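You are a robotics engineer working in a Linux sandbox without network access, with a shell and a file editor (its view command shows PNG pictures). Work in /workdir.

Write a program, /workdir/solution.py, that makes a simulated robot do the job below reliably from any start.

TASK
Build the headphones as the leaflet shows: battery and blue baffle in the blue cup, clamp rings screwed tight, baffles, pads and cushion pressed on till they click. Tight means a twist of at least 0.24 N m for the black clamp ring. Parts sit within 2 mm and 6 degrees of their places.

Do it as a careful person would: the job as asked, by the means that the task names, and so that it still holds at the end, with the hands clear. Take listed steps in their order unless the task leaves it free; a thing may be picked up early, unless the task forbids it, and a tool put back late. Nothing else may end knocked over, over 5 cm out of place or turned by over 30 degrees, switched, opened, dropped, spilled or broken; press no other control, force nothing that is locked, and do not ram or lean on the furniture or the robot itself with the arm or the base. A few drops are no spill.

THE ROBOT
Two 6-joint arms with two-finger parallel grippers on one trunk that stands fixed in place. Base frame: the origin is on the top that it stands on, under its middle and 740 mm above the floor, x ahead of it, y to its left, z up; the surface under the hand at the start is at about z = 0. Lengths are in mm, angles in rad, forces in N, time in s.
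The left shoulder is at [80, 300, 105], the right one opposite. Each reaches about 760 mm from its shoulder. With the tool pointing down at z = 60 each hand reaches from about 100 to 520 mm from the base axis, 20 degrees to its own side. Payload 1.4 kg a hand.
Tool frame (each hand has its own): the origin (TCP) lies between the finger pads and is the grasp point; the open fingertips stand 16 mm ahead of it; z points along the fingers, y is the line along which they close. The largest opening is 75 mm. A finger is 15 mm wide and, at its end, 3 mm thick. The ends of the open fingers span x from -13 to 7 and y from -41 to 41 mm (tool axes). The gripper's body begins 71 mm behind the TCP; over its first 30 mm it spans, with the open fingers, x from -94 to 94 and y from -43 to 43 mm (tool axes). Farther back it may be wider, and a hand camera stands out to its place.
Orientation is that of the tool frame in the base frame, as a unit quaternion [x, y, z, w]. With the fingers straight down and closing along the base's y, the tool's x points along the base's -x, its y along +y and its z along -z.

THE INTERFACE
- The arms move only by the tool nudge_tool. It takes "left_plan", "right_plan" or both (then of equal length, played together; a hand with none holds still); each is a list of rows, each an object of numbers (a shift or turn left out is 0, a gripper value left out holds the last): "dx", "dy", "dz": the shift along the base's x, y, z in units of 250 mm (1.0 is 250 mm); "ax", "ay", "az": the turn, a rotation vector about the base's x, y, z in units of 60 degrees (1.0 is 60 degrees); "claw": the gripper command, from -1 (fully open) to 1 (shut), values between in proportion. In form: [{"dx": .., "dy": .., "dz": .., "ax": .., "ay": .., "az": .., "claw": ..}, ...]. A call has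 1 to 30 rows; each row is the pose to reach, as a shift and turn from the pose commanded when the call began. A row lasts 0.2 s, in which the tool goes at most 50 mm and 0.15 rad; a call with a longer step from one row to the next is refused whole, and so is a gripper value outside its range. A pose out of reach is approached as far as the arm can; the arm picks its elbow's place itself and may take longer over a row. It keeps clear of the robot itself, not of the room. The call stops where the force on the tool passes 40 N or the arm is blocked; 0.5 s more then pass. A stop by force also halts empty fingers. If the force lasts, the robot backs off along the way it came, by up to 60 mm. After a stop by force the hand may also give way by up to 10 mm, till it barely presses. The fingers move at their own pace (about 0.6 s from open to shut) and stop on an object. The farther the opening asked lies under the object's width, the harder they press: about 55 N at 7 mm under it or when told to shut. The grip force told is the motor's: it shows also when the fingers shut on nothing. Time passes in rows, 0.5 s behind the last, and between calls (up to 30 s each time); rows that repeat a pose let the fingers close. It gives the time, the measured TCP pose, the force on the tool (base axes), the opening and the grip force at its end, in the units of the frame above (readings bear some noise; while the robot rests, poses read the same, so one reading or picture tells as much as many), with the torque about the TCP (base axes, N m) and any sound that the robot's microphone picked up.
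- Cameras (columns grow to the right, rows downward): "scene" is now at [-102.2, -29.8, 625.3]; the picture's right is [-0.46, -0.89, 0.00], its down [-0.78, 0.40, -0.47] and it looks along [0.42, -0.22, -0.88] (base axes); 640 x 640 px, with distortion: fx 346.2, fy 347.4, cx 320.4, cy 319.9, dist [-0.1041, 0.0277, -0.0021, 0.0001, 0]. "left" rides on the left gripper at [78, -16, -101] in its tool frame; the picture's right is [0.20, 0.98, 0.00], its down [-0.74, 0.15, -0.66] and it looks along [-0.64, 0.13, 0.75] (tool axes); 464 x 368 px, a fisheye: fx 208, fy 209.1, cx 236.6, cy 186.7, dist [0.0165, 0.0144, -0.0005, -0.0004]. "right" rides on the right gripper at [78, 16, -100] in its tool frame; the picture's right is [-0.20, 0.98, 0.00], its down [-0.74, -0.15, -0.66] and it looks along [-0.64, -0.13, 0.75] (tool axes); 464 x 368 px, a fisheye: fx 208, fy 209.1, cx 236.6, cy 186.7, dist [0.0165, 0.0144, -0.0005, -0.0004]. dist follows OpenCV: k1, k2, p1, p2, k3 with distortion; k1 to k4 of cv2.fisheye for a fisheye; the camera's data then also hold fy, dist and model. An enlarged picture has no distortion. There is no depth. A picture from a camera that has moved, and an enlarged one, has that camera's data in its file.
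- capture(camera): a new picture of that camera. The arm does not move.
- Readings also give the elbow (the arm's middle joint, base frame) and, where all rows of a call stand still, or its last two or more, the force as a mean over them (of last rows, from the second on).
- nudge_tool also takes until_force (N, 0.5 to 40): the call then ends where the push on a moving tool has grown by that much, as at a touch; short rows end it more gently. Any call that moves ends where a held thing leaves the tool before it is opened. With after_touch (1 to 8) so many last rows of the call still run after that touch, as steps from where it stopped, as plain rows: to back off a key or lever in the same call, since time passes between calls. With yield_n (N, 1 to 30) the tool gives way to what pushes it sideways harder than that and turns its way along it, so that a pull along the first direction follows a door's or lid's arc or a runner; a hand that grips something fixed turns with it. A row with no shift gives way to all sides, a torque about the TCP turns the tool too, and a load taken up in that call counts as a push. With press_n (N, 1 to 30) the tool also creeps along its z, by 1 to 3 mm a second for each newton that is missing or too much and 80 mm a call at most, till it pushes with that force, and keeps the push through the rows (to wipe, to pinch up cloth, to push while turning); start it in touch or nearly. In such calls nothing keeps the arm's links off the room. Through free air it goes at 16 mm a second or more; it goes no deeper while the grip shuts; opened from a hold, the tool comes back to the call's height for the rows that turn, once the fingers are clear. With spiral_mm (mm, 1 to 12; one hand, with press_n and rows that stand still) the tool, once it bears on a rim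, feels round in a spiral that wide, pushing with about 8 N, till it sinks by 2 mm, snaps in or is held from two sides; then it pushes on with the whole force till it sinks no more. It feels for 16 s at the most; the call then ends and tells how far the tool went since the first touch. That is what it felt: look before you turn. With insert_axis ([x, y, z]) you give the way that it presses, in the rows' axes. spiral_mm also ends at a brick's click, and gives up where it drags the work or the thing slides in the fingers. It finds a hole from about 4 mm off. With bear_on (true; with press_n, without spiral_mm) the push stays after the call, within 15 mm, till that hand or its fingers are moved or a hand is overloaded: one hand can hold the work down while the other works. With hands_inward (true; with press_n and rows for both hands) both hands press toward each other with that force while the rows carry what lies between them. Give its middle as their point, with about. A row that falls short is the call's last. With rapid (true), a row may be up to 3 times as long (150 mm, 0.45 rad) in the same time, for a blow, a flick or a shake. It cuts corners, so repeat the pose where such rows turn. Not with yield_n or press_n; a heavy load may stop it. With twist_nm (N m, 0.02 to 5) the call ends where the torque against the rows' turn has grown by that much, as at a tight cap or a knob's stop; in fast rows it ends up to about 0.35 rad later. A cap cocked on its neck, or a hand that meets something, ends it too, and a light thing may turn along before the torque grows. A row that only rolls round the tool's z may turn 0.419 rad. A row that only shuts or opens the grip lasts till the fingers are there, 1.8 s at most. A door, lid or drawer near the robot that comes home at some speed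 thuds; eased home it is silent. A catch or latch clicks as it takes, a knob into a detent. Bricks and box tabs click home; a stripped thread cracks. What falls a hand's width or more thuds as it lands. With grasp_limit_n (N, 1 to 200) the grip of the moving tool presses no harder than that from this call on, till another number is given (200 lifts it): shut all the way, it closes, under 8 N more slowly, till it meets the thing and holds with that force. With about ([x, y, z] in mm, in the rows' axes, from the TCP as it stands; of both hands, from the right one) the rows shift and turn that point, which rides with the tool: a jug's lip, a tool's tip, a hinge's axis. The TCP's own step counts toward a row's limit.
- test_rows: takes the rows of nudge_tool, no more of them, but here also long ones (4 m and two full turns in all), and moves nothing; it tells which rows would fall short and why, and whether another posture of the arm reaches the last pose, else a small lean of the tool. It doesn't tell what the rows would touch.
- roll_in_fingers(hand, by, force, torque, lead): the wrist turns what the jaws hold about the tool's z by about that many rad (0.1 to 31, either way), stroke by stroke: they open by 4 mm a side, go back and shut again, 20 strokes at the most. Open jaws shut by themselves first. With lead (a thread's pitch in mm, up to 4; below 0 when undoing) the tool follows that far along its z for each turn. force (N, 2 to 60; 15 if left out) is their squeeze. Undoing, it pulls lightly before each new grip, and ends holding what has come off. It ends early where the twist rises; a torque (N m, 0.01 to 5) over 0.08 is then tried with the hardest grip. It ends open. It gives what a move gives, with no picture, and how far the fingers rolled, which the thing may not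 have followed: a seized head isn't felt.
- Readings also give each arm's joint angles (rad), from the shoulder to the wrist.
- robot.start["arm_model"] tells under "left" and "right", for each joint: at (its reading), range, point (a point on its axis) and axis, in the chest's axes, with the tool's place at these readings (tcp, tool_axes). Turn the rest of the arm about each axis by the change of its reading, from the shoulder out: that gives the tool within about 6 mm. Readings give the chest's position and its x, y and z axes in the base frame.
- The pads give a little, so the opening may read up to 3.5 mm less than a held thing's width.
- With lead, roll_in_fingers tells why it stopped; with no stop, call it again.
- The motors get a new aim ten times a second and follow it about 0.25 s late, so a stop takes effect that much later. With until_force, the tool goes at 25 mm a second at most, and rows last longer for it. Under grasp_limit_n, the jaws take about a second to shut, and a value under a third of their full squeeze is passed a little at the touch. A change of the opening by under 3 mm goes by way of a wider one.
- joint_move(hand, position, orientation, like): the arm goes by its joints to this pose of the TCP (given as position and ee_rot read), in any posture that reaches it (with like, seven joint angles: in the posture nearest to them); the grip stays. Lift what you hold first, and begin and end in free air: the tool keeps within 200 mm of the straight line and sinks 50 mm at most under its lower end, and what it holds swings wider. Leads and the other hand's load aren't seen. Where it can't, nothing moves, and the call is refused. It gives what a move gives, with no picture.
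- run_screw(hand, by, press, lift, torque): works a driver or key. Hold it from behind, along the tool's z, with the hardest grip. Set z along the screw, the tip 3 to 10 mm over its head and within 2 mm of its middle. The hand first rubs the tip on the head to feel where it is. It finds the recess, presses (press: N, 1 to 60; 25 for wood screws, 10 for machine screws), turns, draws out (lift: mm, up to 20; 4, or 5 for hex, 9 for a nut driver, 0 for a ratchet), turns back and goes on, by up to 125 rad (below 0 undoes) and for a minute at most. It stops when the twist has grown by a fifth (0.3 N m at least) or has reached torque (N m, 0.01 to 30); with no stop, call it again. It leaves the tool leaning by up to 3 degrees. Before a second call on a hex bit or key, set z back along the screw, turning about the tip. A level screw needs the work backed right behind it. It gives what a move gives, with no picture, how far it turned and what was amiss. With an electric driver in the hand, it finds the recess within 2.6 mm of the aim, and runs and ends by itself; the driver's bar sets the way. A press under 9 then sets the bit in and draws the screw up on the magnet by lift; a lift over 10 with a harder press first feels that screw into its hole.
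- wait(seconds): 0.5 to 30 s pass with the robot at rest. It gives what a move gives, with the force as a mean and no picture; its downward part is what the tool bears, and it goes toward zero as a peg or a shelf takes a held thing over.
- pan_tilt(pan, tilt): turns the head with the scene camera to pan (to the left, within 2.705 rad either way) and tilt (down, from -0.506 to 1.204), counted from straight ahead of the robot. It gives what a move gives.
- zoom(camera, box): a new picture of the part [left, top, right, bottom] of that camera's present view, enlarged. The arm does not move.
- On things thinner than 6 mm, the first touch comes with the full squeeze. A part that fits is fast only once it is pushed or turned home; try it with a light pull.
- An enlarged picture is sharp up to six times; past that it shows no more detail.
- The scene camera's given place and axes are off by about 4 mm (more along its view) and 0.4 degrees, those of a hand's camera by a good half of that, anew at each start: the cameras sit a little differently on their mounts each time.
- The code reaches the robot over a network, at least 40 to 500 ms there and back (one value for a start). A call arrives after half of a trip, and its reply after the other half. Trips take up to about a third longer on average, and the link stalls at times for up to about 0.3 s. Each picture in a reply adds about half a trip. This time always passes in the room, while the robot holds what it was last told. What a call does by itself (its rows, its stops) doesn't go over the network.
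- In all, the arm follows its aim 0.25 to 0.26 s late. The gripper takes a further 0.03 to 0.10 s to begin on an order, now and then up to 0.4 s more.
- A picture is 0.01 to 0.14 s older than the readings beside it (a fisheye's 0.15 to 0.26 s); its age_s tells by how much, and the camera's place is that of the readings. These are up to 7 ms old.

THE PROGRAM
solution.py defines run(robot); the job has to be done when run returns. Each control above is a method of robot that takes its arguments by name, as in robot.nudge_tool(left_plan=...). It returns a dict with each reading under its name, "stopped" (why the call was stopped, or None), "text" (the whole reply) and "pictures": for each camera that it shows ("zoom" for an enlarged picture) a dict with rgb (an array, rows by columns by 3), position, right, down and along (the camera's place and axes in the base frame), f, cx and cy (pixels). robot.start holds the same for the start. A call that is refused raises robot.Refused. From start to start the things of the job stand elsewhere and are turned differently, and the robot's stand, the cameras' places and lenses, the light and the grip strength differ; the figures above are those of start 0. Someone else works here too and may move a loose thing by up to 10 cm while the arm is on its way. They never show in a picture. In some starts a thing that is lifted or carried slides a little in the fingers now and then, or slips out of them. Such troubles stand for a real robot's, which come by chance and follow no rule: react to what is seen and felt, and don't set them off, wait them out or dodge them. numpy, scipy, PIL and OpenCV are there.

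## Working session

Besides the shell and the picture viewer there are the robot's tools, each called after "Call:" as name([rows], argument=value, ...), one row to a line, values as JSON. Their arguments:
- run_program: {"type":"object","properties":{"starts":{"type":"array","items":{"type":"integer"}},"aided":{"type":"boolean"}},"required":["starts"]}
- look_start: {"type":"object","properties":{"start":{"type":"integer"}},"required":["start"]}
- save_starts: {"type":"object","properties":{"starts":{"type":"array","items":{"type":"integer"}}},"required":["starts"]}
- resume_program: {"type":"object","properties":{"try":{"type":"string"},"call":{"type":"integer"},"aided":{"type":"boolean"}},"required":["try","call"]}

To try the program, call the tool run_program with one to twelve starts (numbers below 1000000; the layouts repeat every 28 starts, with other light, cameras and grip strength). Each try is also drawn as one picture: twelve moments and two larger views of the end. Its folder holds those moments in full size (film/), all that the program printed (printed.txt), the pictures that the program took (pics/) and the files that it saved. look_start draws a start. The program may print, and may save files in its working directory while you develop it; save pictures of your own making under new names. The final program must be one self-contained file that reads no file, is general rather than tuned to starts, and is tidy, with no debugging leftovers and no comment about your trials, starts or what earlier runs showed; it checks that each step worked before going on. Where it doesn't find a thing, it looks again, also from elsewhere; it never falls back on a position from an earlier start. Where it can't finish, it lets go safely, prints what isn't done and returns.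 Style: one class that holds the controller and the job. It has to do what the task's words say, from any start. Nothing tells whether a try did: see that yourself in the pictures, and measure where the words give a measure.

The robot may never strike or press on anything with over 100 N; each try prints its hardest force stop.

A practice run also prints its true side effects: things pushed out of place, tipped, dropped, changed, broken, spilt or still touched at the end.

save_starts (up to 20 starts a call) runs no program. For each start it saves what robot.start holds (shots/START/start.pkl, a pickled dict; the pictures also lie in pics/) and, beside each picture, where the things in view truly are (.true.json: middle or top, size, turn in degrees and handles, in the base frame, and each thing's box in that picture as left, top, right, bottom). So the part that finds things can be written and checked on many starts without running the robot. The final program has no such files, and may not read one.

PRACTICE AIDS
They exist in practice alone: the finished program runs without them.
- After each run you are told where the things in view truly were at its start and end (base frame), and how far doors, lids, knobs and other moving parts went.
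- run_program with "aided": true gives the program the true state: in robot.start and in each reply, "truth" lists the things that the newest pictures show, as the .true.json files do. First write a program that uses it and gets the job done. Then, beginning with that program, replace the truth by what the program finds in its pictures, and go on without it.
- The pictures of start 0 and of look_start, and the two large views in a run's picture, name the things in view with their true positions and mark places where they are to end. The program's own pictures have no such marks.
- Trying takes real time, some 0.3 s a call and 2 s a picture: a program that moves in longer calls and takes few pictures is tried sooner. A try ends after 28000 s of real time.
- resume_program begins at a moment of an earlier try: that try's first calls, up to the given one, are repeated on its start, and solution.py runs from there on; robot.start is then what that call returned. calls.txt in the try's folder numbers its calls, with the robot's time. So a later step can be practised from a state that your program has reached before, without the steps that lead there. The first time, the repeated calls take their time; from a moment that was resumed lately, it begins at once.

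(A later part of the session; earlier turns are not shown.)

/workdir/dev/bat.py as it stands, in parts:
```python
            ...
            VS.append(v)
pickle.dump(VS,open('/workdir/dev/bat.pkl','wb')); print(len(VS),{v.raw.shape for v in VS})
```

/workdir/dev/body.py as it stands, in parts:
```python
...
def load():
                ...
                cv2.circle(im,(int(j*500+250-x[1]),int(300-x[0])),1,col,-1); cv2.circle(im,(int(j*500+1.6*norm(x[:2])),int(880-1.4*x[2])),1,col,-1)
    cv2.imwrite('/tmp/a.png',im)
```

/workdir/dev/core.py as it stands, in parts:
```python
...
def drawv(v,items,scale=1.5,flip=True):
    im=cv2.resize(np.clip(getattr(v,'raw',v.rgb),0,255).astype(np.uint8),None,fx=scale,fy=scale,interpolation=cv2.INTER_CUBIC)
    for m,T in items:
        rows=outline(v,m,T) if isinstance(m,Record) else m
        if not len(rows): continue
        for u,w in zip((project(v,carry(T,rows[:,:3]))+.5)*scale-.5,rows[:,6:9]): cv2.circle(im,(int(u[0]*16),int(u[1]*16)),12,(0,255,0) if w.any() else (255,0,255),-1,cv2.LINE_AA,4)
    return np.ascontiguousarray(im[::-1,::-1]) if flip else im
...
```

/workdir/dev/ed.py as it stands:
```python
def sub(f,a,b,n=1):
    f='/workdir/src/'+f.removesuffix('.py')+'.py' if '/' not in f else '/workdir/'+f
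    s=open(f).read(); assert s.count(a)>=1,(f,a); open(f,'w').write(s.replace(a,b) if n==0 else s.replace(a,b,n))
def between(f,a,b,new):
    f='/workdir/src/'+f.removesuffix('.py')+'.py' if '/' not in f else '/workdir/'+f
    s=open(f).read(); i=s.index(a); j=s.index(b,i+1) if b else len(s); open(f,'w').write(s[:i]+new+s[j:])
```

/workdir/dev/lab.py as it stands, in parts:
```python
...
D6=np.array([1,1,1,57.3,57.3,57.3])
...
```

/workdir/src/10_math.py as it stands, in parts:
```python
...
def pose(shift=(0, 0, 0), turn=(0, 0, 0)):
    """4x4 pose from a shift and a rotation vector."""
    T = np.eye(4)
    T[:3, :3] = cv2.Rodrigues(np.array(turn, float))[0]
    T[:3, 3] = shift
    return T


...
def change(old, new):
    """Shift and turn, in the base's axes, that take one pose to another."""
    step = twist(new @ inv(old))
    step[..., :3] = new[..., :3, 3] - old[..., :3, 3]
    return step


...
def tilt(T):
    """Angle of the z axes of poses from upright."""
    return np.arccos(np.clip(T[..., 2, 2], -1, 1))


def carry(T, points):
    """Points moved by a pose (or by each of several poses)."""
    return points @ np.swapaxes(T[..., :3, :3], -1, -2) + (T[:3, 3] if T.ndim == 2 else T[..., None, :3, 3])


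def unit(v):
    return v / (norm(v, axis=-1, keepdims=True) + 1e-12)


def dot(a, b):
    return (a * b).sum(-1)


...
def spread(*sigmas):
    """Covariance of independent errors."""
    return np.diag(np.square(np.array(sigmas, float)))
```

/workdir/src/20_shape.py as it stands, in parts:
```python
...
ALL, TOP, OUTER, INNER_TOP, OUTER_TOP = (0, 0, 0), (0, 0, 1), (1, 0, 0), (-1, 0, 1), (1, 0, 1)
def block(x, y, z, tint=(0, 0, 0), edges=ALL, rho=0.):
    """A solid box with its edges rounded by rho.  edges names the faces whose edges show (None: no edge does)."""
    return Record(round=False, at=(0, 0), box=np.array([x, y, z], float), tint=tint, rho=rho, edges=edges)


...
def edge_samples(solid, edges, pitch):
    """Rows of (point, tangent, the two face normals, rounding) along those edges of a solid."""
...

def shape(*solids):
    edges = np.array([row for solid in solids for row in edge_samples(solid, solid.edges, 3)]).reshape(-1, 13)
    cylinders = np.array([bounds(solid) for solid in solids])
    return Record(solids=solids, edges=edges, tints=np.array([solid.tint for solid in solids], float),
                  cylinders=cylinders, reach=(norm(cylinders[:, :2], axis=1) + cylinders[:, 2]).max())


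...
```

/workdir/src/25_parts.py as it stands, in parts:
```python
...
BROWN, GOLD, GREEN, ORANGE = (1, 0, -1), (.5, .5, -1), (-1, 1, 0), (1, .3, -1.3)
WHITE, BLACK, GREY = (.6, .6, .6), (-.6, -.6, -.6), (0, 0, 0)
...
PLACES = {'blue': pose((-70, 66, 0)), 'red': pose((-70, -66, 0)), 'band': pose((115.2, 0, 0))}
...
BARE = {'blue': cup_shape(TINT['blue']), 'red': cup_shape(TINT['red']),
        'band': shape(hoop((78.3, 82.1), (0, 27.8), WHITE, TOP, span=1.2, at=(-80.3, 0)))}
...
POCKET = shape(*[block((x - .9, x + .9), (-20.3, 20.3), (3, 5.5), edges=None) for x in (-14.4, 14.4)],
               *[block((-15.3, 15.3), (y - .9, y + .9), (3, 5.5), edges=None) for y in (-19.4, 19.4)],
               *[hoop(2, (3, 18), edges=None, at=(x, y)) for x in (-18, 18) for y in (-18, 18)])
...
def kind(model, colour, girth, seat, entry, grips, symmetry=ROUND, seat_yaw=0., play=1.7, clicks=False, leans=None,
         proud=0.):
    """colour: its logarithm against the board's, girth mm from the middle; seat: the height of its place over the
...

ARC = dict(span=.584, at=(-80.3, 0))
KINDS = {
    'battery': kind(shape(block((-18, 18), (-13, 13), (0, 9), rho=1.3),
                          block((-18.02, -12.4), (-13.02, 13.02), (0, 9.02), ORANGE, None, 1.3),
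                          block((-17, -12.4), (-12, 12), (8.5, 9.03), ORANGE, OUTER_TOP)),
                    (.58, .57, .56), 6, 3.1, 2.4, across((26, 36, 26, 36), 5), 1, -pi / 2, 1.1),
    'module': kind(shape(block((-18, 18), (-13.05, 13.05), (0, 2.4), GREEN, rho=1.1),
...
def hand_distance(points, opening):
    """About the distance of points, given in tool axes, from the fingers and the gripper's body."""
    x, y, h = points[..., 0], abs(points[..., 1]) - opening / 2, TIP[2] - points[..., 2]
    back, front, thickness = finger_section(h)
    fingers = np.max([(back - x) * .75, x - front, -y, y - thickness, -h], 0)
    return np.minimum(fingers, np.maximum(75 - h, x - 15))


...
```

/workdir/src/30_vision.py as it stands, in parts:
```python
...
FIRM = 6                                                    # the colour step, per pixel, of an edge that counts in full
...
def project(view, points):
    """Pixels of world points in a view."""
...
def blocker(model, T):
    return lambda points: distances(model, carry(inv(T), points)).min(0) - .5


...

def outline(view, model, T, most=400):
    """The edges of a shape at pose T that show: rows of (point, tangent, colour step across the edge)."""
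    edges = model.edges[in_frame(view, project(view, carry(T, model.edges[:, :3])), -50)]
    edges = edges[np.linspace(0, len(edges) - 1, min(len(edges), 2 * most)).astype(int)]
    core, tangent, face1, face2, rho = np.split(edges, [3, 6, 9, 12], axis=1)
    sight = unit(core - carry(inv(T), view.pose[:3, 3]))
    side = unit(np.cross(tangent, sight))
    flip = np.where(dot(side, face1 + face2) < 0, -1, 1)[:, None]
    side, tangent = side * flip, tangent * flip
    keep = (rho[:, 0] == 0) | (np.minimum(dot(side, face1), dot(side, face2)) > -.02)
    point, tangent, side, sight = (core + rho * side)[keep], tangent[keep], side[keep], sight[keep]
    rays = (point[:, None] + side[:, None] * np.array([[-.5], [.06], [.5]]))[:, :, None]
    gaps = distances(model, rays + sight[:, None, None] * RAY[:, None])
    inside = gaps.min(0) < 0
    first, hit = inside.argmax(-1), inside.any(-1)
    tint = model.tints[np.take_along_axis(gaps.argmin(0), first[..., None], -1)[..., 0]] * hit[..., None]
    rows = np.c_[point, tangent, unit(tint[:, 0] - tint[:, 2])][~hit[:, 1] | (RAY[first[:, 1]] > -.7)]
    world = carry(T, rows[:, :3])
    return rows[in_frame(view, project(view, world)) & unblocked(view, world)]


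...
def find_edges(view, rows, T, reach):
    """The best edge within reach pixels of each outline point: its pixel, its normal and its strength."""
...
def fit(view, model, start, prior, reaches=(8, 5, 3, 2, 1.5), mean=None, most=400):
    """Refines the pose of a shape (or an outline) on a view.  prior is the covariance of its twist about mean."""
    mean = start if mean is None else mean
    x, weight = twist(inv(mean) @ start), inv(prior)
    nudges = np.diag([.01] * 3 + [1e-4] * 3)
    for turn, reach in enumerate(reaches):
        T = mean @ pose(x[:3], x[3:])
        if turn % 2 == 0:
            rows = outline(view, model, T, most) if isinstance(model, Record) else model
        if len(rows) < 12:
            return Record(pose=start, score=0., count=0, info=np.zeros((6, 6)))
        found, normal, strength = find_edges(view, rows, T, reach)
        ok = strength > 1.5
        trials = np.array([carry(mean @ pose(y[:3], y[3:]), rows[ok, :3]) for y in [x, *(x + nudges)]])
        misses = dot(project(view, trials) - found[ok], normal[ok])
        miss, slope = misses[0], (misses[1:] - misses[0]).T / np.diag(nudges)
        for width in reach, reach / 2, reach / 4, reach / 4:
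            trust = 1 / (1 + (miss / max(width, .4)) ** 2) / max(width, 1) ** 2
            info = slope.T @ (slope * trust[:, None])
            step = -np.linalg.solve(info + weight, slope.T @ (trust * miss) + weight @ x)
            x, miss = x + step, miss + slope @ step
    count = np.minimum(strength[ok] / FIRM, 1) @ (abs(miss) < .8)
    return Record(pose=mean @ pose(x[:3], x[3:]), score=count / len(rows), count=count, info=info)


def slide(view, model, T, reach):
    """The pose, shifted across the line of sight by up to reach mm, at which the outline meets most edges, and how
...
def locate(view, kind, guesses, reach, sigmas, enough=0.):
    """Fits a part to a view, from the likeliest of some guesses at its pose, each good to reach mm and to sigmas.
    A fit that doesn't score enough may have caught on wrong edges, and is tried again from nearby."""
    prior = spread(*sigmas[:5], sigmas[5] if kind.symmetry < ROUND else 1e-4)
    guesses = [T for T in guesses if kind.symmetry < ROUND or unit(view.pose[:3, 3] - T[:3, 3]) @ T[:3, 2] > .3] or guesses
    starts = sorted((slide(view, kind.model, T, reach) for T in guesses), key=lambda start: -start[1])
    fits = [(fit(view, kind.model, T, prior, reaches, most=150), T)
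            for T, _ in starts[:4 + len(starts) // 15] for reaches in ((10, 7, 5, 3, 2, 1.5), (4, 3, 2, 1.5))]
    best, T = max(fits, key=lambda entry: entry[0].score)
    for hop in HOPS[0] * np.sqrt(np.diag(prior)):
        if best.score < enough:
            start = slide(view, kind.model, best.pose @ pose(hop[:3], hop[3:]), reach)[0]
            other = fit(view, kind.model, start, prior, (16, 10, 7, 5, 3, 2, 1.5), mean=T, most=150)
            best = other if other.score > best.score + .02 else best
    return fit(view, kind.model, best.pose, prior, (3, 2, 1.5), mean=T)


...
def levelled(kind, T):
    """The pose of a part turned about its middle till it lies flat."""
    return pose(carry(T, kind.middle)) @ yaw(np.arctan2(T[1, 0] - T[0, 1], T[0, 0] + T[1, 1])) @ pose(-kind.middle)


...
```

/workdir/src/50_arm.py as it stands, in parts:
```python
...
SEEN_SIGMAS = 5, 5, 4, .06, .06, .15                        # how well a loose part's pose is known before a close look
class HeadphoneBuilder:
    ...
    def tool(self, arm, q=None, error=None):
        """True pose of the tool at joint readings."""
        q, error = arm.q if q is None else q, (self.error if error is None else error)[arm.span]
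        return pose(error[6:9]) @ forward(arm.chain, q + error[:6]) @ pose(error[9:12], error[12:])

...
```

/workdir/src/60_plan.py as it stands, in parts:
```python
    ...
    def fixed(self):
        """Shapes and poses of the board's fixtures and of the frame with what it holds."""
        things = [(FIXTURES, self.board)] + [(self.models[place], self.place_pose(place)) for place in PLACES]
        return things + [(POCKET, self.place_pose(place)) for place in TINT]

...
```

```bash
cd /workdir && export PYTHONPATH=$PYTHONPATH:dev; cat dev/ed.py; python3 - <<'E'
from ed import *
sub('src/20_shape.py','''def shape(*solids):
''','''def stroke_samples(strokes, z):
    """Outline rows along both sides of dark strokes printed at height z, each from x, y to x, y in 0.1 mm."""
    for a, b in np.reshape(strokes, (-1, 2, 2)) / 10:
        for point, (x, y) in product(np.linspace(a, b, round(norm(b - a)) + 1), unit(np.array([b - a, a - b]))):
            yield np.r_[point + [-.26 * y, .26 * x], z, x, y, 0, unit(np.array(BLACK))]


def shape(*solids, label=()):
''')
sub('src/20_shape.py','''    return Record(solids=solids, edges=edges, tints=np.array([solid.tint for solid in solids], float),
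                  cylinders=cylinders, reach=(norm(cylinders[:, :2], axis=1) + cylinders[:, 2]).max())''',
'''    return Record(solids=solids, edges=edges, tints=np.array([solid.tint for solid in solids], float),
                  cylinders=cylinders, reach=(norm(cylinders[:, :2], axis=1) + cylinders[:, 2]).max(),
                  label=np.reshape(list(label), (-1, 9)))''')
sub('src/25_parts.py','''ARC = dict(''','''# The straight strokes of "LI-PO 3.7 V / 850 mAh" on the battery, whose shiny edges alone are no sure guide.
LETTERS = [(-84, 39, -85, 16), (-80, 14, -67, 14), (-58, 39, -57, 14), (-30, 13, -30, 37), (-26, 39, -17, 39),
           (-26, 24, -17, 24), (6, 39, 15, 39), (6, 13, 15, 13), (22, 30, 22, 21), (81, 38, 95, 38), (95, 35, 86, 16),
           (118, 38, 125, 16), (131, 16, 138, 38), (-59, -9, -50, -9), (-59, -35, -50, -36), (-34, -9, -21, -9),
           (-12, -16, -12, -28), (2, -16, 3, -28), (27, -18, 27, -36), (54, -19, 54, -36), (65, -35, 72, -13),
           (79, -14, 86, -36), (98, -9, 98, -36), (112, -20, 112, -36)]
ARC = dict(''')
sub('src/25_parts.py','''block((-17, -12.4), (-12, 12), (8.5, 9.03), ORANGE, OUTER_TOP)),''','''block((-17, -12.4), (-12, 12), (8.5, 9.03), ORANGE, OUTER_TOP),
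                          label=stroke_samples(LETTERS, 9)),''')
sub('src/30_vision.py','''def outline(view, model, T, most=400):
    """The edges of a shape at pose T that show: rows of (point, tangent, colour step across the edge)."""''','''def legible(view, model, T):
    """The rows of a shape's label, if the view is close and square enough to show it."""
    camera = carry(inv(T), view.pose[:3, 3])
    return model.label[:None if view.lens['f'] / 3 > norm(camera) < 3 * camera[2] else 0]


def outline(view, model, T, most=400, fine=False):
    """The edges of a shape at pose T that show: rows of (point, tangent, colour step across the edge)."""''')
sub('src/30_vision.py','''    world = carry(T, rows[:, :3])
''','''    if fine:
        rows = np.vstack([rows, legible(view, model, T)])
    world = carry(T, rows[:, :3])
''')
sub('src/30_vision.py','rows = outline(view, model, T, most) if','rows = outline(view, model, T, most, reach < 4) if')
sub('src/30_vision.py','''    return fit(view, kind.model, best.pose, prior, (3, 2, 1.5), mean=T)
''','''    letters, sight, rough = legible(view, kind.model, best.pose), unit(best.pose[:3, 3] - view.pose[:3, 3]), best.pose
    for depth, start in product((0, -4, 4) * (len(letters) > 0), (rough, T)):
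        start = slide(view, letters, pose(depth * sight) @ start, 3)[0]
        other = fit(view, kind.model, start, prior, (3.9, 3, 2, 1.5), mean=T)
        best = max(best, other, key=lambda found: found.score)
    return fit(view, kind.model, best.pose, prior, (3, 2, 1.5), mean=T)
''')
E
cat > dev/tbat.py <<'E'
from lab import *
K=KINDS['battery']; VS=pickle.load(open('/workdir/dev/bat.pkl','rb')); ims=[]
for v in VS:
    v.rgb=cv2.GaussianBlur(v.raw.astype(np.float32),(0,0),.7); v.softened={}; v.lens['rgb']=v.raw
    v.blockers=[lambda p,v=v:hand_distance(carry(v.mount@inv(v.pose),p),v.opening)-.6]
    t0=time.time()
    if v.fn=='see':
        if not hasattr(v,'found'): continue
        f=locate(v,K,[v.guess],14,SEEN_SIGMAS,.82); old=v.found; x=''
    elif v.fn=='lift':
        old=v.found; T=v.tool@v.held; f=locate(v,K,[T],5,(1.5,1.5,1.5,.04,.04,.04)); x=(change(T,f.pose)*D6).round(1)
    elif v.fn=='watch' and hasattr(v,'fixed'):
        v.pose=v.fixed; S=v.frame@PLACES['blue']@K.seat
        v.blockers.append(blocker(BARE['blue'],v.frame@PLACES['blue']));v.blockers.append(blocker(POCKET,v.frame@PLACES['blue']))
        if v.opening>60: f=locate(v,K,[S,pose((0,0,K.entry))@S],6,(2,2,2,.05,.05,.05)); old=S
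        else: old=v.fixed@inv(v.mount)@v.held; f=locate(v,K,[old],6,(1.5,1.5,1.5,.05,.05,.05))
        x='dz truth %.1f'%(carry(f.pose,K.middle)[2]-v.t['centre'][2])
    else: continue
    print(v.n,v.i,v.fn,'open' if v.opening>60 else 'held','%.2f %d'%(f.score,f.count),(change(old,f.pose)*D6).round(1),'tilt %.1f/%d'%(np.degrees(tilt(f.pose)),v.t['tilt']),x,'%.1fs'%(time.time()-t0))
    v.new=f
pickle.dump([(v.n,v.i,getattr(v,'new',None)) for v in VS],open('/tmp/batfit.pkl','wb'))
E
python3 dev/tbat.py
```

```text
def sub(f,a,b,n=1):
    f='/workdir/src/'+f.removesuffix('.py')+'.py' if '/' not in f else '/workdir/'+f
    s=open(f).read(); assert s.count(a)>=1,(f,a); open(f,'w').write(s.replace(a,b) if n==0 else s.replace(a,b,n))
def between(f,a,b,new):
    f='/workdir/src/'+f.removesuffix('.py')+'.py' if '/' not in f else '/workdir/'+f
    s=open(f).read(); i=s.index(a); j=s.index(b,i+1) if b else len(s); open(f,'w').write(s[:i]+new+s[j:])
113 74 see held 0.87 154 [ 0.1  0.1 -0.2  0.2 -1.9  0.1] tilt 1.9/0  0.2s
113 76 see held 0.84 158 [-0.2 -0.1  0.2 -1.  -1.4 -0.3] tilt 1.6/0  0.2s
113 82 lift held 0.79 130 [ 0.5 -0.1 -0.7 -1.  -1.8 -0.7] tilt 1.1/0 [ 0.1  0.1  0.4  0.4 -0.9  0.4] 0.3s
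113 86 watch held 0.87 144 [ 0.5 -0.2 -0.7 -0.4 -2.3 -0.4] tilt 2.3/1 dz truth 0.5 0.2s
113 88 watch held 0.86 140 [ 0.4 -0.2 -0.6 -0.4 -1.9 -0.3] tilt 1.8/1 dz truth -0.1 0.1s
113 90 watch held 0.85 20 [-0.2 -0.   0.1  0.1  0.  -0.2] tilt 0.2/1 dz truth 0.8 0.0s
113 95 watch open 0.81 30 [-0.5  0.1  1.1 -0.3  0.1 -0.9] tilt 0.3/0 dz truth 0.7 0.1s
114 63 see held 0.83 158 [ 0.  -0.4 -0.9 -0.9 -1.2  0.4] tilt 1.5/0  0.2s
114 65 see held 0.77 149 [-0.1  0.7  0.7  0.  -2.3  0.4] tilt 2.3/0  0.5s
114 71 lift held 0.84 132 [ 0.3 -1.9 -2.5 -0.2 -0.5  0.3] tilt 1.2/0 [ 0.5 -1.1 -1.7 -1.1 -0.4  0.6] 0.3s
114 75 watch held 0.77 122 [-0.1 -0.7 -0.9  0.  -0.9 -0.4] tilt 0.7/1 dz truth -0.5 0.2s
114 77 watch held 0.71 25 [ 0.  -0.6 -0.8 -1.1  0.2 -0.2] tilt 1.1/1 dz truth 0.3 0.0s
114 79 watch held 0.81 17 [-0.3 -0.  -0.  -0.7 -0.1  0. ] tilt 0.7/1 dz truth 0.6 0.0s
114 84 watch open 0.67 30 [-1.1  1.3  2.6 -0.4  0.  -0. ] tilt 0.4/0 dz truth 2.3 0.2s
115 71 see held 0.89 168 [ 0.1 -0.1  0.1  0.5 -2.1 -0.1] tilt 2.2/0  0.4s
115 73 see held 0.89 170 [ 0.   0.2 -0.3  0.6 -1.6 -0.2] tilt 1.8/0  0.2s
115 77 lift held 0.83 131 [-0.3 -0.5  0.6 -0.9  0.3  0.1] tilt 0.5/0 [-0.4 -0.7  0.6 -0.1 -0.2 -0. ] 0.3s
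115 81 watch held 0.92 145 [-0.2 -0.2  0.4 -0.3 -0.2  0.2] tilt 0.5/1 dz truth 0.5 0.1s
115 83 watch held 0.93 146 [-0.2 -0.2  0.4 -0.2 -0.   0.1] tilt 0.5/1 dz truth 0.4 0.1s
115 85 watch held 0.87 22 [-0.3  0.1  0.2 -1.2 -0.5 -1.2] tilt 1.2/1 dz truth 0.3 0.0s
115 90 watch open 0.75 36 [ 0.2  0.2 -0.2 -1.6 -1.9 -2.1] tilt 2.5/0 dz truth -0.6 0.1s
116 57 see held 0.84 149 [ 0.1  0.1 -0.2  0.2 -1.9  0.1] tilt 1.9/0  0.2s
116 59 see held 0.80 152 [-0.1 -0.1  0.  -0.8 -1.3 -0.3] tilt 1.5/0  0.2s
116 63 lift held 0.78 130 [ 0.7 -0.  -1.1 -0.7 -2.3 -0.4] tilt 1.3/0 [ 0.1  1.   0.   0.6 -1.1  0.2] 0.3s
116 67 watch held 0.85 140 [ 0.6 -0.1 -0.8 -0.2 -2.8 -0.2] tilt 2.8/1 dz truth 0.9 0.2s
116 69 watch held 0.85 140 [ 0.6 -0.1 -0.9 -0.3 -2.6 -0.2] tilt 2.5/1 dz truth 0.4 0.1s
116 71 watch held 0.87 30 [-1.3 -0.4  1.3 -0.8 -4.5 -0.6] tilt 4.5/1 dz truth 2.5 0.0s
116 74 watch held 0.84 30 [ 0.5 -0.  -0.6 -1.   0.1 -0.4] tilt 1.1/4 dz truth 2.5 0.0s
116 77 watch held 0.82 34 [ 1.3  0.2 -1.5  0.1  3.7  0.1] tilt 3.7/4 dz truth 1.5 0.1s
116 80 watch held 0.85 20 [ 0.3  0.2 -0.5 -0.3 -0.5 -0.1] tilt 0.4/0 dz truth 0.3 0.0s
116 85 watch open 0.82 46 [ 0.6  0.7 -0.3 -1.  -2.2 -0.7] tilt 2.4/0 dz truth -0.7 0.1s
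117 61 see held 0.89 158 [-0.   0.4 -0.5  0.8 -1.5 -0.2] tilt 1.7/0  0.7s
117 63 see held 0.86 152 [ 0.1 -0.3  0.5 -1.2 -0.8  0.2] tilt 0.9/0  0.3s
117 67 lift held 0.85 132 [-0.8  1.5 -1.6  0.4  0.5  0.4] tilt 1.9/0 [-0.4  1.3 -0.  -0.2  0.3  0.3] 0.4s
117 71 watch held 0.89 140 [-0.1 -0.5  0.8 -0.7  0.2  0.4] tilt 0.8/1 dz truth 0.8 0.2s
117 73 watch held 0.85 133 [-0.1 -0.7  1.  -0.7  0.5  0.1] tilt 1.5/1 dz truth 1.4 0.2s
117 75 watch held 0.87 34 [ 0.8 -0.4  0.8 -1.6  1.3  1. ] tilt 2.3/1 dz truth 0.9 0.1s
117 78 watch held 0.89 32 [ 0.1 -0.4  0.4  0.5  0.1  0.1] tilt 0.7/2 dz truth 1.9 0.1s
117 81 watch held 0.70 20 [-2.   0.5 -0.6 -0.6  0.3  0.6] tilt 0.7/1 dz truth 0.8 0.1s
117 84 watch held 0.70 22 [-0.3  0.5 -0.6 -0.   0.  -0.2] tilt 0.4/1 dz truth 0.7 0.1s
117 87 watch held 0.74 27 [-0.8  0.4 -0.6  0.8 -0.1 -0.5] tilt 0.3/1 dz truth 0.6 0.1s
117 104 watch open 0.17 29 [-2.1 -2.1  1.6 -0.6  1.1  0.2] tilt 1.3/0 dz truth 4.2 0.3s
117 108 see held 0.88 156 [-4.9 -4.4 10.2  0.5 -1.8 -0.3] tilt 1.9/0  0.3s
117 110 see held 0.86 152 [-1.9 -1.2  2.6 -0.4 -1.8 -0. ] tilt 1.9/0  0.7s
117 114 lift held 0.28 42 [ 0.2  0.2 -2.3 -0.3 -1.5  1.1] tilt 2.0/0 [ 2.2  1.6 -0.4 -0.9 -1.9  1.6] 0.4s
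117 118 watch held 0.85 132 [-0.1 -2.9 -1.4  3.4  0.5 -0.2] tilt 3.6/1 dz truth -3.3 0.2s
117 120 watch held 0.48 75 [-0.9 -0.9 -0.2  4.5  1.5  0.8] tilt 4.5/5 dz truth -3.8 0.2s
117 122 watch held 0.46 67 [-0.8 -0.8 -0.2  4.3  0.4  0.8] tilt 4.2/5 dz truth -4.4 0.2s
117 125 watch held 0.90 17 [-0.1 -0.1  0.   1.7  0.2  0.2] tilt 1.9/2 dz truth -4.4 0.0s
117 128 watch held 0.93 17 [-0.  -0.1  0.   1.5  0.3  0.2] tilt 1.6/2 dz truth -4.5 0.0s
117 133 watch open 0.88 28 [-0.1 -1.9 -2.  -2.6 -0.1  1.7] tilt 2.6/5 dz truth -3.4 0.1s
117 137 watch open 0.89 148 [ 0.7 -4.   0.3 -4.  -2.3  1.6] tilt 4.7/5 dz truth -1.1 0.3s
117 141 watch open 0.86 143 [ 0.7 -4.   0.3 -4.1 -2.4  1.8] tilt 4.8/5 dz truth -1.1 0.3s
117 145 watch open 0.88 148 [ 0.8 -4.   0.2 -4.  -2.6  1.7] tilt 4.8/5 dz truth -1.2 0.2s
117 149 watch open 0.87 146 [ 0.6 -4.1  0.8 -4.2 -2.5  1.7] tilt 4.9/5 dz truth -0.6 0.3s
117 153 watch open 0.86 144 [ 0.8 -3.9  0.1 -3.8 -2.4  1.8] tilt 4.5/5 dz truth -1.3 0.2s
117 157 watch open 0.87 146 [ 0.5 -4.2  1.  -4.5 -2.4  1.6] tilt 5.1/5 dz truth -0.4 0.2s
118 59 see held 0.83 155 [ 0.  -0.  -0.1 -0.6 -1.6 -0.2] tilt 1.7/0  0.2s
118 61 see held 0.83 155 [-0.1 -0.   0.  -0.7 -1.2 -0.2] tilt 1.4/0  0.3s
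118 67 lift held 0.78 133 [ 0.1 -0.2 -0.1 -1.5 -1.  -0.9] tilt 1.0/0 [-0.6 -0.9 -0.2  0.  -1.1 -0.2] 0.5s
118 71 watch held 0.84 144 [ 0.  -0.2  0.1 -1.  -1.9 -0.7] tilt 2.1/1 dz truth 0.1 0.2s
118 73 watch held 0.86 140 [ 0.1 -0.  -0.  -0.1 -1.7 -0.4] tilt 1.5/1 dz truth 1.1 0.2s
118 75 watch held 1.00 25 [ 0.5  0.2 -0.5 -1.1 -0.3 -1. ] tilt 1.1/1 dz truth -0.4 0.1s
118 80 watch open 0.79 41 [-0.3  0.3  1.  -0.6  0.9 -0.8] tilt 1.1/0 dz truth 0.6 0.1s
121 59 see held 0.87 167 [ 0.  -0.6 -1.2 -1.1 -0.9  0.3] tilt 1.3/0  0.3s
121 61 see held 0.86 164 [-0.1  1.4  2.   2.8 -1.   0.3] tilt 1.1/0  0.3s
121 66 lift held 0.87 141 [-1.5  1.5  1.9  2.4 -0.2  0.4] tilt 1.8/1 [ 2.1  0.5  2.3  2.4 -1.5  0.4] 0.4s
121 70 watch held 0.87 138 [-1.4  0.8  1.2  1.3  0.2  0.2] tilt 1.4/4 dz truth -3.0 0.2s
121 72 watch held 0.87 139 [-1.4  0.8  1.2  1.4  0.1  0.3] tilt 1.3/4 dz truth -3.5 0.2s
121 74 watch held 1.00 22 [-0.3  0.1  0.1 -0.2  0.5 -0.4] tilt 0.8/4 dz truth -4.8 0.1s
121 79 watch open 0.88 152 [-2.   2.7  1.5 -1.4 -2.3  0.3] tilt 2.7/0 dz truth -1.9 0.2s
121 83 watch open 0.91 159 [-1.9  3.5  2.3 -0.6 -2.   0.2] tilt 2.1/0 dz truth -1.1 0.3s
121 87 see held 0.82 156 [-0.  -0.5 -0.9 -1.2 -1.   0.3] tilt 1.5/0  0.2s
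121 89 see held 0.85 151 [ 0.  -1.2 -1.6  0.2 -0.8  0.5] tilt 1.4/0  0.4s
121 94 lift held 0.86 140 [ 0.   1.1  1.4  2.3 -0.1  0.2] tilt 1.4/0 [ 0.4 -1.7 -0.   0.2 -1.1  0.5] 0.4s
121 98 watch held 0.87 140 [-0.   0.7  1.   1.5  0.2  0.2] tilt 1.5/4 dz truth -3.0 0.2s
121 100 watch held 0.88 145 [ 0.1  0.6  0.8  1.3 -0.3  0.3] tilt 1.5/4 dz truth -2.4 0.2s
121 102 watch held 0.83 20 [ 0.2  0.4  0.4  0.1 -0.6  0.3] tilt 0.5/4 dz truth -2.8 0.0s
121 107 watch open 0.87 162 [-0.2  1.6  0.3  3.6 -1.  -0. ] tilt 3.7/5 dz truth -1.1 0.1s
121 111 watch open 0.86 142 [ 0.2  1.9  0.2  2.4 -1.3 -0.4] tilt 2.7/5 dz truth -1.2 0.3s
121 115 see held 0.89 158 [-0.1  3.   3.8  3.1  0.4  0. ] tilt 3.1/5  0.3s
122 60 see held 0.86 163 [ 0.  -0.7 -1.3 -1.3 -0.9  0.3] tilt 1.6/0  0.2s
122 62 see held 0.84 159 [-0.1  0.4  0.2 -0.1 -1.7  0.4] tilt 1.7/0  0.2s
122 67 lift held 0.86 137 [ 0.3 -1.6 -1.9 -0.1 -1.   0.6] tilt 1.4/0 [ 1.2 -0.6 -0.9 -1.1 -0.9  0.6] 0.3s
122 71 watch held 0.84 134 [ 0.1 -0.6 -0.6  0.3 -1.5  0.2] tilt 1.3/1 dz truth -1.0 0.2s
122 73 watch held 0.86 137 [ 0.  -0.6 -0.7  0.4 -1.3 -0. ] tilt 1.0/1 dz truth -0.3 0.2s
122 75 watch held 0.90 19 [-0.1 -0.  -0.1 -0.3 -0.  -0.1] tilt 0.3/1 dz truth -0.1 0.1s
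122 80 watch open 0.88 28 [-0.6  0.7  1.7 -0.1 -0.   0.3] tilt 0.1/0 dz truth 1.3 0.1s
125 75 see held 0.85 159 [ 0.   0.  -0.1 -0.4 -1.9 -0.1] tilt 1.9/0  0.3s
125 77 see held 0.83 155 [ 0.  -0.  -0.1 -0.6 -1.6 -0.2] tilt 1.6/0  0.3s
125 82 lift held 0.82 137 [ 0.5 -0.1 -0.8 -1.4 -1.6 -0.6] tilt 1.3/1 [-0.3  0.5  0.4  0.7 -1.2  0.2] 0.4s
125 86 watch held 0.86 143 [ 0.3 -0.2 -0.4 -0.7 -2.4 -0.4] tilt 2.4/1 dz truth 0.7 0.2s
125 88 watch held 0.87 144 [ 0.3 -0.2 -0.5 -0.5 -2.  -0.2] tilt 1.8/1 dz truth 0.4 0.1s
125 90 watch held 0.92 24 [ 0.1 -0.1 -0.1 -0.5  0.4 -0.2] tilt 0.6/1 dz truth 0.7 0.0s
125 93 watch held 0.95 22 [ 0.  -0.1 -0.1 -0.6  0.  -0.3] tilt 0.6/1 dz truth 0.8 0.1s
125 96 watch held 0.87 20 [-0.  -0.1 -0.  -0.6 -0.1 -0.1] tilt 0.5/1 dz truth 0.7 0.1s
125 101 watch open 0.89 41 [ 0.7  0.6 -0.8 -0.7  0.1 -0.8] tilt 0.7/0 dz truth -1.2 0.1s
128 61 see held 0.79 11 [-4.2 11.5 -5.5  0.7 -2.7 -0.1] tilt 2.8/0  0.7s
128 84 see held 0.85 165 [ 0.  -0.3 -0.8 -0.5 -1.1  0.3] tilt 1.2/0  0.3s
128 86 see held 0.84 163 [ 0.3 -1.4 -1.8 -0.5 -0.4  0.1] tilt 0.8/0  0.3s
128 91 lift held 0.85 133 [ 0.5 -2.  -2.6 -0.3 -0.7  0.5] tilt 1.0/0 [ 1.  -2.1 -1.7 -0.9 -0.3  0.2] 0.3s
128 95 watch held 0.82 131 [-0.  -0.7 -0.9  0.4 -1.1  0.1] tilt 1.2/1 dz truth -0.3 0.1s
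128 97 watch held 0.84 132 [-0.  -0.6 -0.7  0.4 -1.4 -0.1] tilt 1.1/2 dz truth -0.6 0.1s
128 99 watch held 0.94 20 [-0.1 -0.  -0.1 -0.2 -0.1 -0.1] tilt 0.2/1 dz truth 0.1 0.0s
128 104 watch open 0.87 29 [-0.2 -0.1 -0.  -1.4  0.2 -0.5] tilt 1.4/0 dz truth -0.4 0.1s
136 64 see held 0.86 164 [ 0.  -0.6 -1.1 -1.2 -1.1  0.4] tilt 1.6/0  0.2s
136 66 see held 0.81 154 [-0.  -0.2 -0.6 -0.7 -1.1  0.3] tilt 1.2/0  0.2s
136 72 lift held 0.87 137 [ 0.2 -1.8 -2.2 -0.2 -0.5  0.4] tilt 1.2/0 [-0.3 -1.9 -1.5 -1.2 -0.5  0.3] 0.3s
136 76 watch held 0.86 137 [-0.1 -0.4 -0.5  0.4 -1.1 -0.2] tilt 1.0/1 dz truth -0.2 0.1s
136 78 watch held 0.78 28 [ 0.  -0.5 -0.5 -0.6  0.4 -0.3] tilt 0.9/1 dz truth -0.6 0.1s
136 80 watch held 0.88 23 [ 0.2 -0.3 -0.4 -0.5 -0.2  0.2] tilt 0.5/1 dz truth -0.4 0.0s
136 85 watch open 0.88 31 [ 0.2  0.6  0.6 -1.  -1.4  0.9] tilt 1.7/0 dz truth 0.2 0.1s
138 78 see held 0.83 160 [ 0.  -0.4 -0.8 -1.  -1.4  0.3] tilt 1.7/0  0.2s
138 80 see held 0.86 166 [ 0.1 -1.1 -1.8 -1.5 -0.5  0.1] tilt 1.6/0  0.2s
138 86 lift held 0.87 141 [-0.   0.7  1.   2.  -0.2  0.4] tilt 1.5/0 [ 1.1 -0.9 -1.2 -1.4 -0.5  0.5] 0.3s
138 90 watch held 0.86 136 [ 0.   0.2  0.4  0.9 -0.2  0.3] tilt 1.0/3 dz truth -2.3 0.2s
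138 92 watch held 0.86 30 [-0.  -0.2 -0.3 -0.8  0.5 -0.2] tilt 1.0/3 dz truth -2.8 0.0s
138 94 watch held 0.90 19 [ 0.5  0.2  0.1 -0.3  0.3 -0.3] tilt 0.6/3 dz truth -3.2 0.0s
138 97 watch held 0.81 17 [ 0.5  0.2  0.2 -0.4  0.1 -0.2] tilt 0.5/3 dz truth -3.1 0.0s
138 102 watch open 0.81 26 [ 0.2  1.2 -1.2  1.5  0.4 -0.7] tilt 1.5/5 dz truth -2.6 0.1s
```

```bash
cd /workdir && export PYTHONPATH=$PYTHONPATH:dev; cat > dev/sbat.py <<'E'
from lab import *
K=KINDS['battery']; VS=pickle.load(open('/workdir/dev/bat.pkl','rb')); F={(n,i):f for n,i,f in pickle.load(open('/tmp/batfit.pkl','rb'))}; ims=[]
for a in sys.argv[1:]:
    n,i=map(int,a.split(':')); v=[v for v in VS if (v.n,v.i)==(n,i)][0]; f=F[n,i]
    v.rgb=v.raw.astype(np.float32); v.lens['rgb']=v.raw; v.pose=getattr(v,'fixed',v.pose)
    v.blockers=[lambda p,v=v:hand_distance(carry(v.mount@inv(v.pose),p),v.opening)-.6]
    items=[(outline(v,K.model,f.pose,400,True),f.pose)]
    if hasattr(v,'frame'): v.blockers.append(blocker(K.model,f.pose)); items.append((BARE['blue'],v.frame@PLACES['blue']))
    im=drawv(v,items,1.6); cv2.putText(im,a,(5,20),0,.7,(255,255,0),2); ims.append(im)
while len(ims)%2: ims.append(0*im)
cv2.imwrite('/tmp/a.png',np.vstack([np.hstack(ims[k:k+2]) for k in range(0,len(ims),2)])[...,::-1])
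E
python3 dev/sbat.py 121:70 138:90 113:86 138:102; grep -i -A3 "battery" runs/037_start138/printed.txt | head; dev/st 037_start138 'battery' 40 200
```

```text
[74 148] STEP assemble battery blue cpu 62
[78 156] see battery left 0.85 [-0.6 -1.7 -1.1 -0.6 1.2 0.5] tilt 0 dz -0.8
[78 156] option left cost 1.4 pick 0.3 pitch 0.00 at [226 317 17.] stop None
[80 158] see battery left 0.83 [-0.4 -0.2 -0.4 0 0 0.2] tilt 0 dz -0.4
[86 164] held 0.74 [-1.6 1 2.2 -0.1 -3.3 -0.2] 24.3
[90 167] off 0.83 [-1 0.1 12.7 0.1 0.1 0.3]
[92 169] off 0.80 [-0.4 -0.1 6.9 0.1 0.2 0.1]
[94 176] off 0.81 [0.4 -1.2 -1.9 -0.2 -0.1 0 ]
[97 185] off 0.81 [-0.1 0.4 -0.9 -0.2 -0.1 0 ]
[102 191] EXAMINE battery True 0.56 [0.3 0.8 -1.8 1.1 0.6 -0.7] [([288, 233, 21], 5)]
```

View /tmp/a.png

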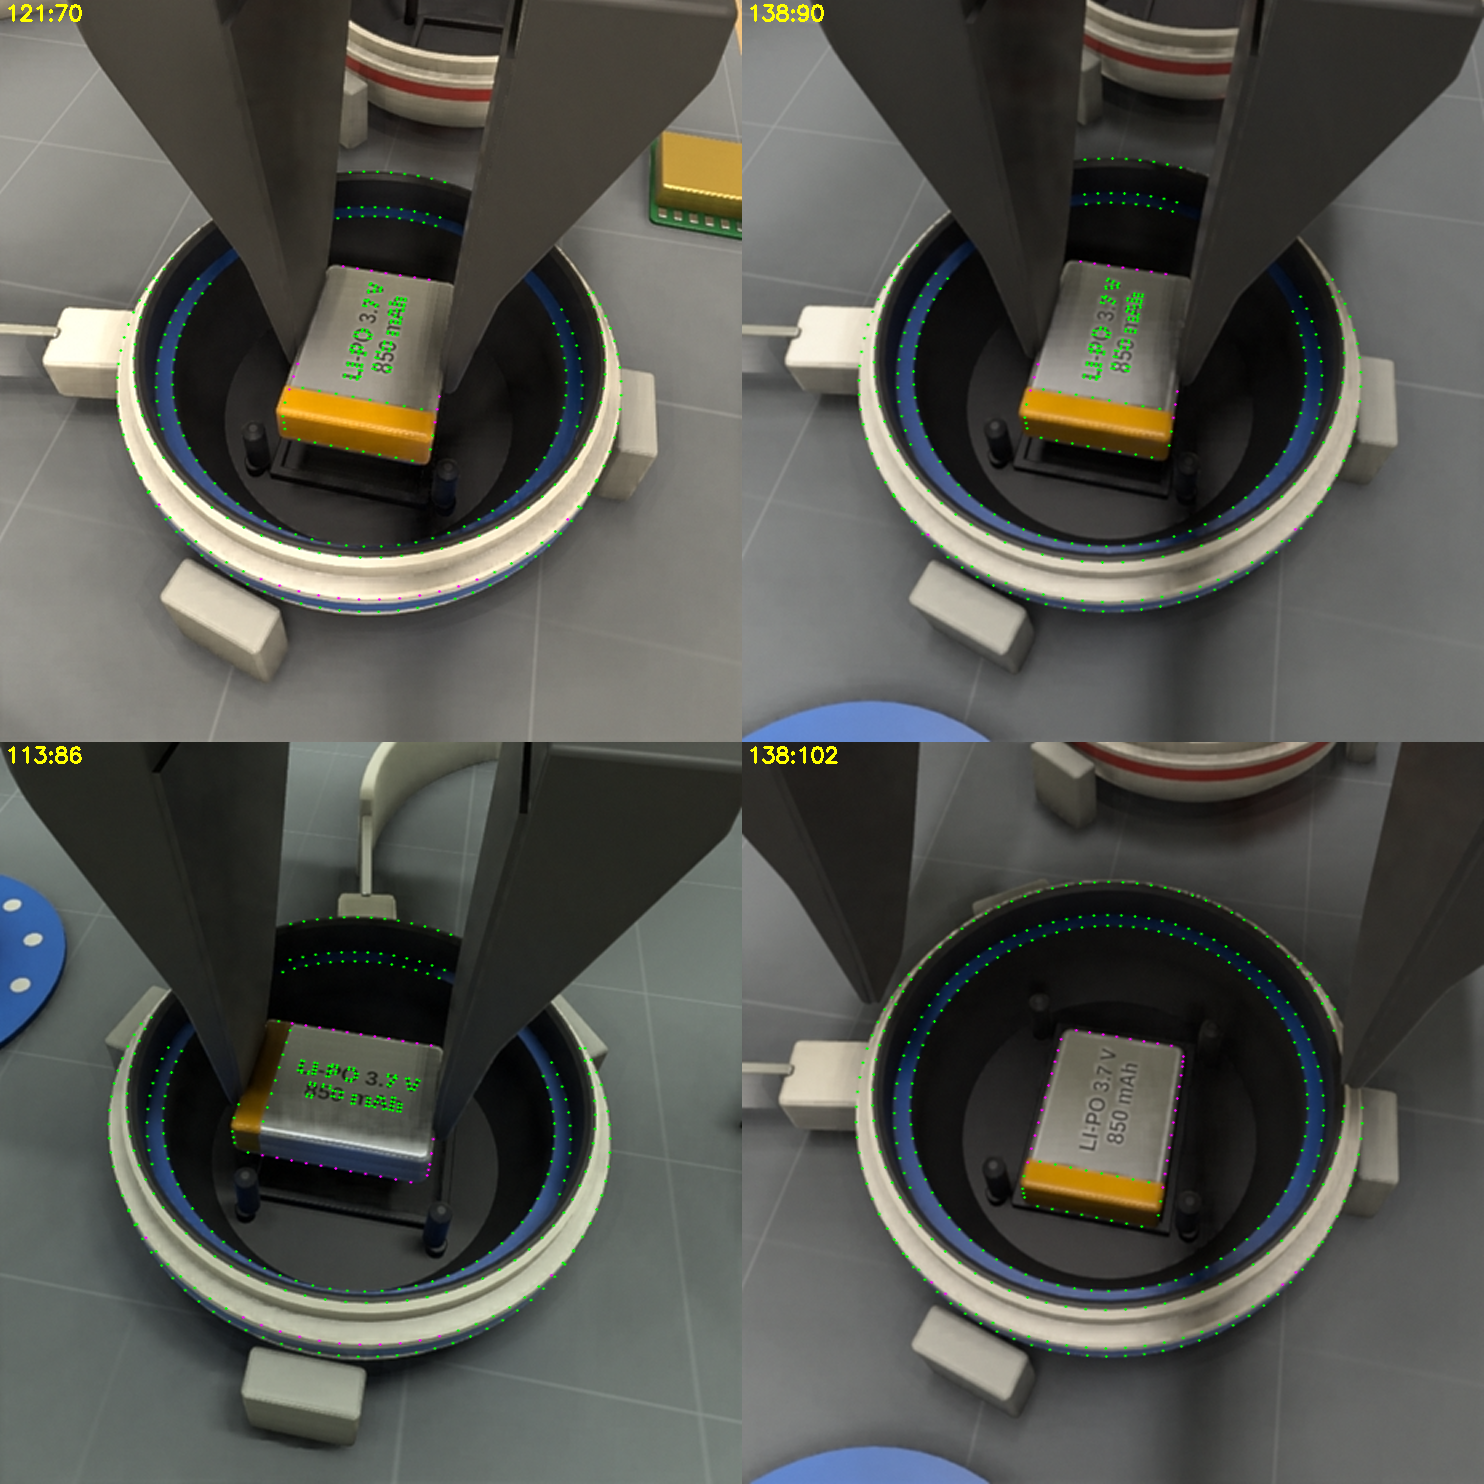

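```bash
cd /workdir && export PYTHONPATH=$PYTHONPATH:dev; python3 - <<'E'
from ed import *
between('src/20_shape.py','def stroke_samples','def shape(','''def stroke_samples(strokes, z):
    """Outline rows, to and fro, along dark strokes printed at height z, each from x, y to x, y in 0.1 mm."""
    for a, b in np.reshape(strokes, (-1, 2, 2)) / 10:
        for point, tangent in product(np.linspace(a, b, 2 + (norm(b - a) > 2)), (b - a, a - b)):
            yield np.r_[point, z, unit(tangent), 0, unit(np.array(BLACK))]


''')
sub('src/20_shape.py','def shape(*solids, label=()):','def shape(*solids, pitch=3, label=()):')
sub('src/20_shape.py','edge_samples(solid, solid.edges, 3)','edge_samples(solid, solid.edges, pitch)')
between('src/30_vision.py','def legible','def outline','''def legible(view, model, T):
    """Outline rows along both sides of the strokes on a shape, as wide as they look, if the view can show them."""
    camera = carry(inv(T), view.pose[:3, 3])
    pixel = norm(camera) / view.lens['f']
    rows = model.label[:None if pixel < .42 and camera[2] > norm(camera) / 3 else 0].copy()
    rows[:, :3] += np.cross([0, 0, 1], rows[:, 3:6]) * np.hypot(.2, 1.2 * pixel)
    return rows


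''')
sub('src/25_parts.py','label=stroke_samples(LETTERS, 9)),','pitch=1.2, label=stroke_samples(LETTERS, 9)),')
E
cat > /tmp/cal.py <<'E'
from lab import *
K=KINDS['battery']; VS=pickle.load(open('/workdir/dev/bat.pkl','rb')); F={(n,i):f for n,i,f in pickle.load(open('/tmp/batfit.pkl','rb'))}
C=[]
for v in VS:
    f=F[v.n,v.i]
    if f is None or f.score<.7: continue
    v.rgb=cv2.GaussianBlur(v.raw.astype(np.float32),(0,0),.7); v.softened={}; v.lens['rgb']=v.raw
    v.blockers=[lambda p,v=v:hand_distance(carry(v.mount@inv(v.pose),p),v.opening)-.6]
    if v.fn=='see' and v.t['tilt']==0 and v.t['centre'][2]<18 and f.count>100:
        v.T0=levelled(K,f.pose); v.prior=spread(5,5,5,.004,.004,.05); C.append(v)
    elif v.fn=='watch' and v.opening>60 and v.t['tilt']==0 and v.t['centre'][2]==20:
        v.pose=v.fixed; S=v.frame@PLACES['blue']@K.seat; v.blockers+=[blocker(BARE['blue'],v.frame@PLACES['blue']),blocker(POCKET,v.frame@PLACES['blue'])]
        v.T0=S; v.prior=spread(1,1,.15,.003,.003,.03); C.append(v)
print(len(C))
L0=np.reshape(LETTERS,(-1,2)).astype(float); mid=L0.mean(0)
def build(g):
    L=(L0-mid)*[g['sx'],g['sy']]+mid+[g['dx']*10,g['dy']*10]; o=g['o']+.02
    return shape(block((-18,g['x1']),(-g['y'],g['y']),(0,g['h']),rho=g['rho']),block((g['x0'],g['b']),(-g['y']-o,g['y']+o),(0,g['h']+o),ORANGE,None,g['rho']),
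      block((-17,g['b']),(-12,12),(8.5,g['h']+o+.01),ORANGE,OUTER_TOP),pitch=1.2,label=stroke_samples(L.reshape(-1,4),g['h']))
g=dict(sx=1,sy=1,dx=0,dy=0,o=0,x1=18,y=13,h=9,rho=1.3,x0=-18.02,b=-12.4)
m=build(g)
for v in C:
    best=None
    for d in (-3,0,3):
        st=slide(v,legible(v,m,v.T0),pose(d*unit(v.T0[:3,3]-v.pose[:3,3])*(v.fn=='see'))@v.T0,2.5)[0]
        f=fit(v,m,st,v.prior,(3.9,3,2,1.5),mean=v.T0)
        if best is None or f.score>best.score: best=f
    v.T=best.pose; print(v.n,v.i,v.fn,'%.2f %d'%(best.score,best.count),end='; ')
def merit(g,keep=False):
    m=build(g); s=[]
    for v in C:
        rows=outline(v,m,v.T,400,True); T=fit(v,rows,v.T,v.prior,(2,1.5),mean=v.T0).pose
        U,N,S=find_edges(v,rows,T,1.5); miss=dot(project(v,carry(T,rows[:,:3]))-U,N); s.append((np.minimum(S/FIRM,1)*np.exp(-miss**2/.5)).mean())
        if keep: v.T=T
    return np.mean(s)
steps=dict(sx=.006,sy=.015,dx=.12,dy=.08,o=.06,x1=.12,y=.08,h=.12,rho=.25,x0=.12,b=.12)
t0=time.time()
for it in range(4):
    for k,d in steps.items():
        ms=[merit({**g,k:g[k]+j*d}) for j in (-1,0,1)]; a=(ms[0]+ms[2])/2-ms[1]; b=(ms[2]-ms[0])/2
        x=np.clip(-b/2/a,-1.5,1.5) if a<0 else np.sign(b); g[k]+=x*d
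        if k=='o': g[k]=max(g[k],0)
        merit(g,True)
    print('\n%.4f'%merit(g),{k:round(float(x),3) for k,x in g.items()},time.time()-t0,flush=True)
    if time.time()-t0>400: break
pickle.dump(g,open('/tmp/g.pkl','wb'))
E
python3 /tmp/cal.py
```

```text
34
113 74 see 0.73 175; 113 76 see 0.75 184; 113 95 watch 0.80 161; 114 63 see 0.64 154; 114 65 see 0.65 156; 115 71 see 0.72 174; 115 73 see 0.73 177; 115 90 watch 0.70 156; 116 57 see 0.73 176; 116 59 see 0.74 181; 116 85 watch 0.79 161; 117 61 see 0.75 181; 117 63 see 0.73 176; 117 108 see 0.70 169; 117 110 see 0.70 169; 118 59 see 0.70 186; 118 61 see 0.72 194; 118 80 watch 0.78 157; 121 59 see 0.68 163; 121 61 see 0.70 170; 122 60 see 0.65 157; 122 62 see 0.66 160; 122 80 watch 0.76 147; 125 75 see 0.76 198; 125 77 see 0.76 203; 125 101 watch 0.80 163; 128 84 see 0.66 160; 128 86 see 0.73 198; 128 104 watch 0.75 144; 136 64 see 0.64 154; 136 66 see 0.69 167; 136 85 watch 0.77 149; 138 78 see 0.65 157; 138 80 see 0.72 194; 
0.6777 {'sx': 0.997, 'sy': 0.985, 'dx': -0.057, 'dy': -0.08, 'o': 0.021, 'x1': 18.044, 'y': 13.018, 'h': 8.88, 'rho': 1.296, 'x0': -17.9, 'b': -12.52} 13.977969884872437

0.7705 {'sx': 0.998, 'sy': 0.963, 'dx': -0.021, 'dy': -0.2, 'o': 0.042, 'x1': 18.089, 'y': 13.007, 'h': 8.7, 'rho': 1.358, 'x0': -17.839, 'b': -12.64} 27.24529480934143

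0.7990 {'sx': 0.996, 'sy': 0.982, 'dx': 0.017, 'dy': -0.256, 'o': 0.0, 'x1': 18.111, 'y': 13.012, 'h': 8.697, 'rho': 1.368, 'x0': -17.959, 'b': -12.706} 40.09776210784912

0.7995 {'sx': 0.997, 'sy': 0.989, 'dx': 0.006, 'dy': -0.257, 'o': 0.0, 'x1': 18.11, 'y': 13.021, 'h': 8.743, 'rho': 1.342, 'x0': -17.92, 'b': -12.722} 52.51891279220581
```

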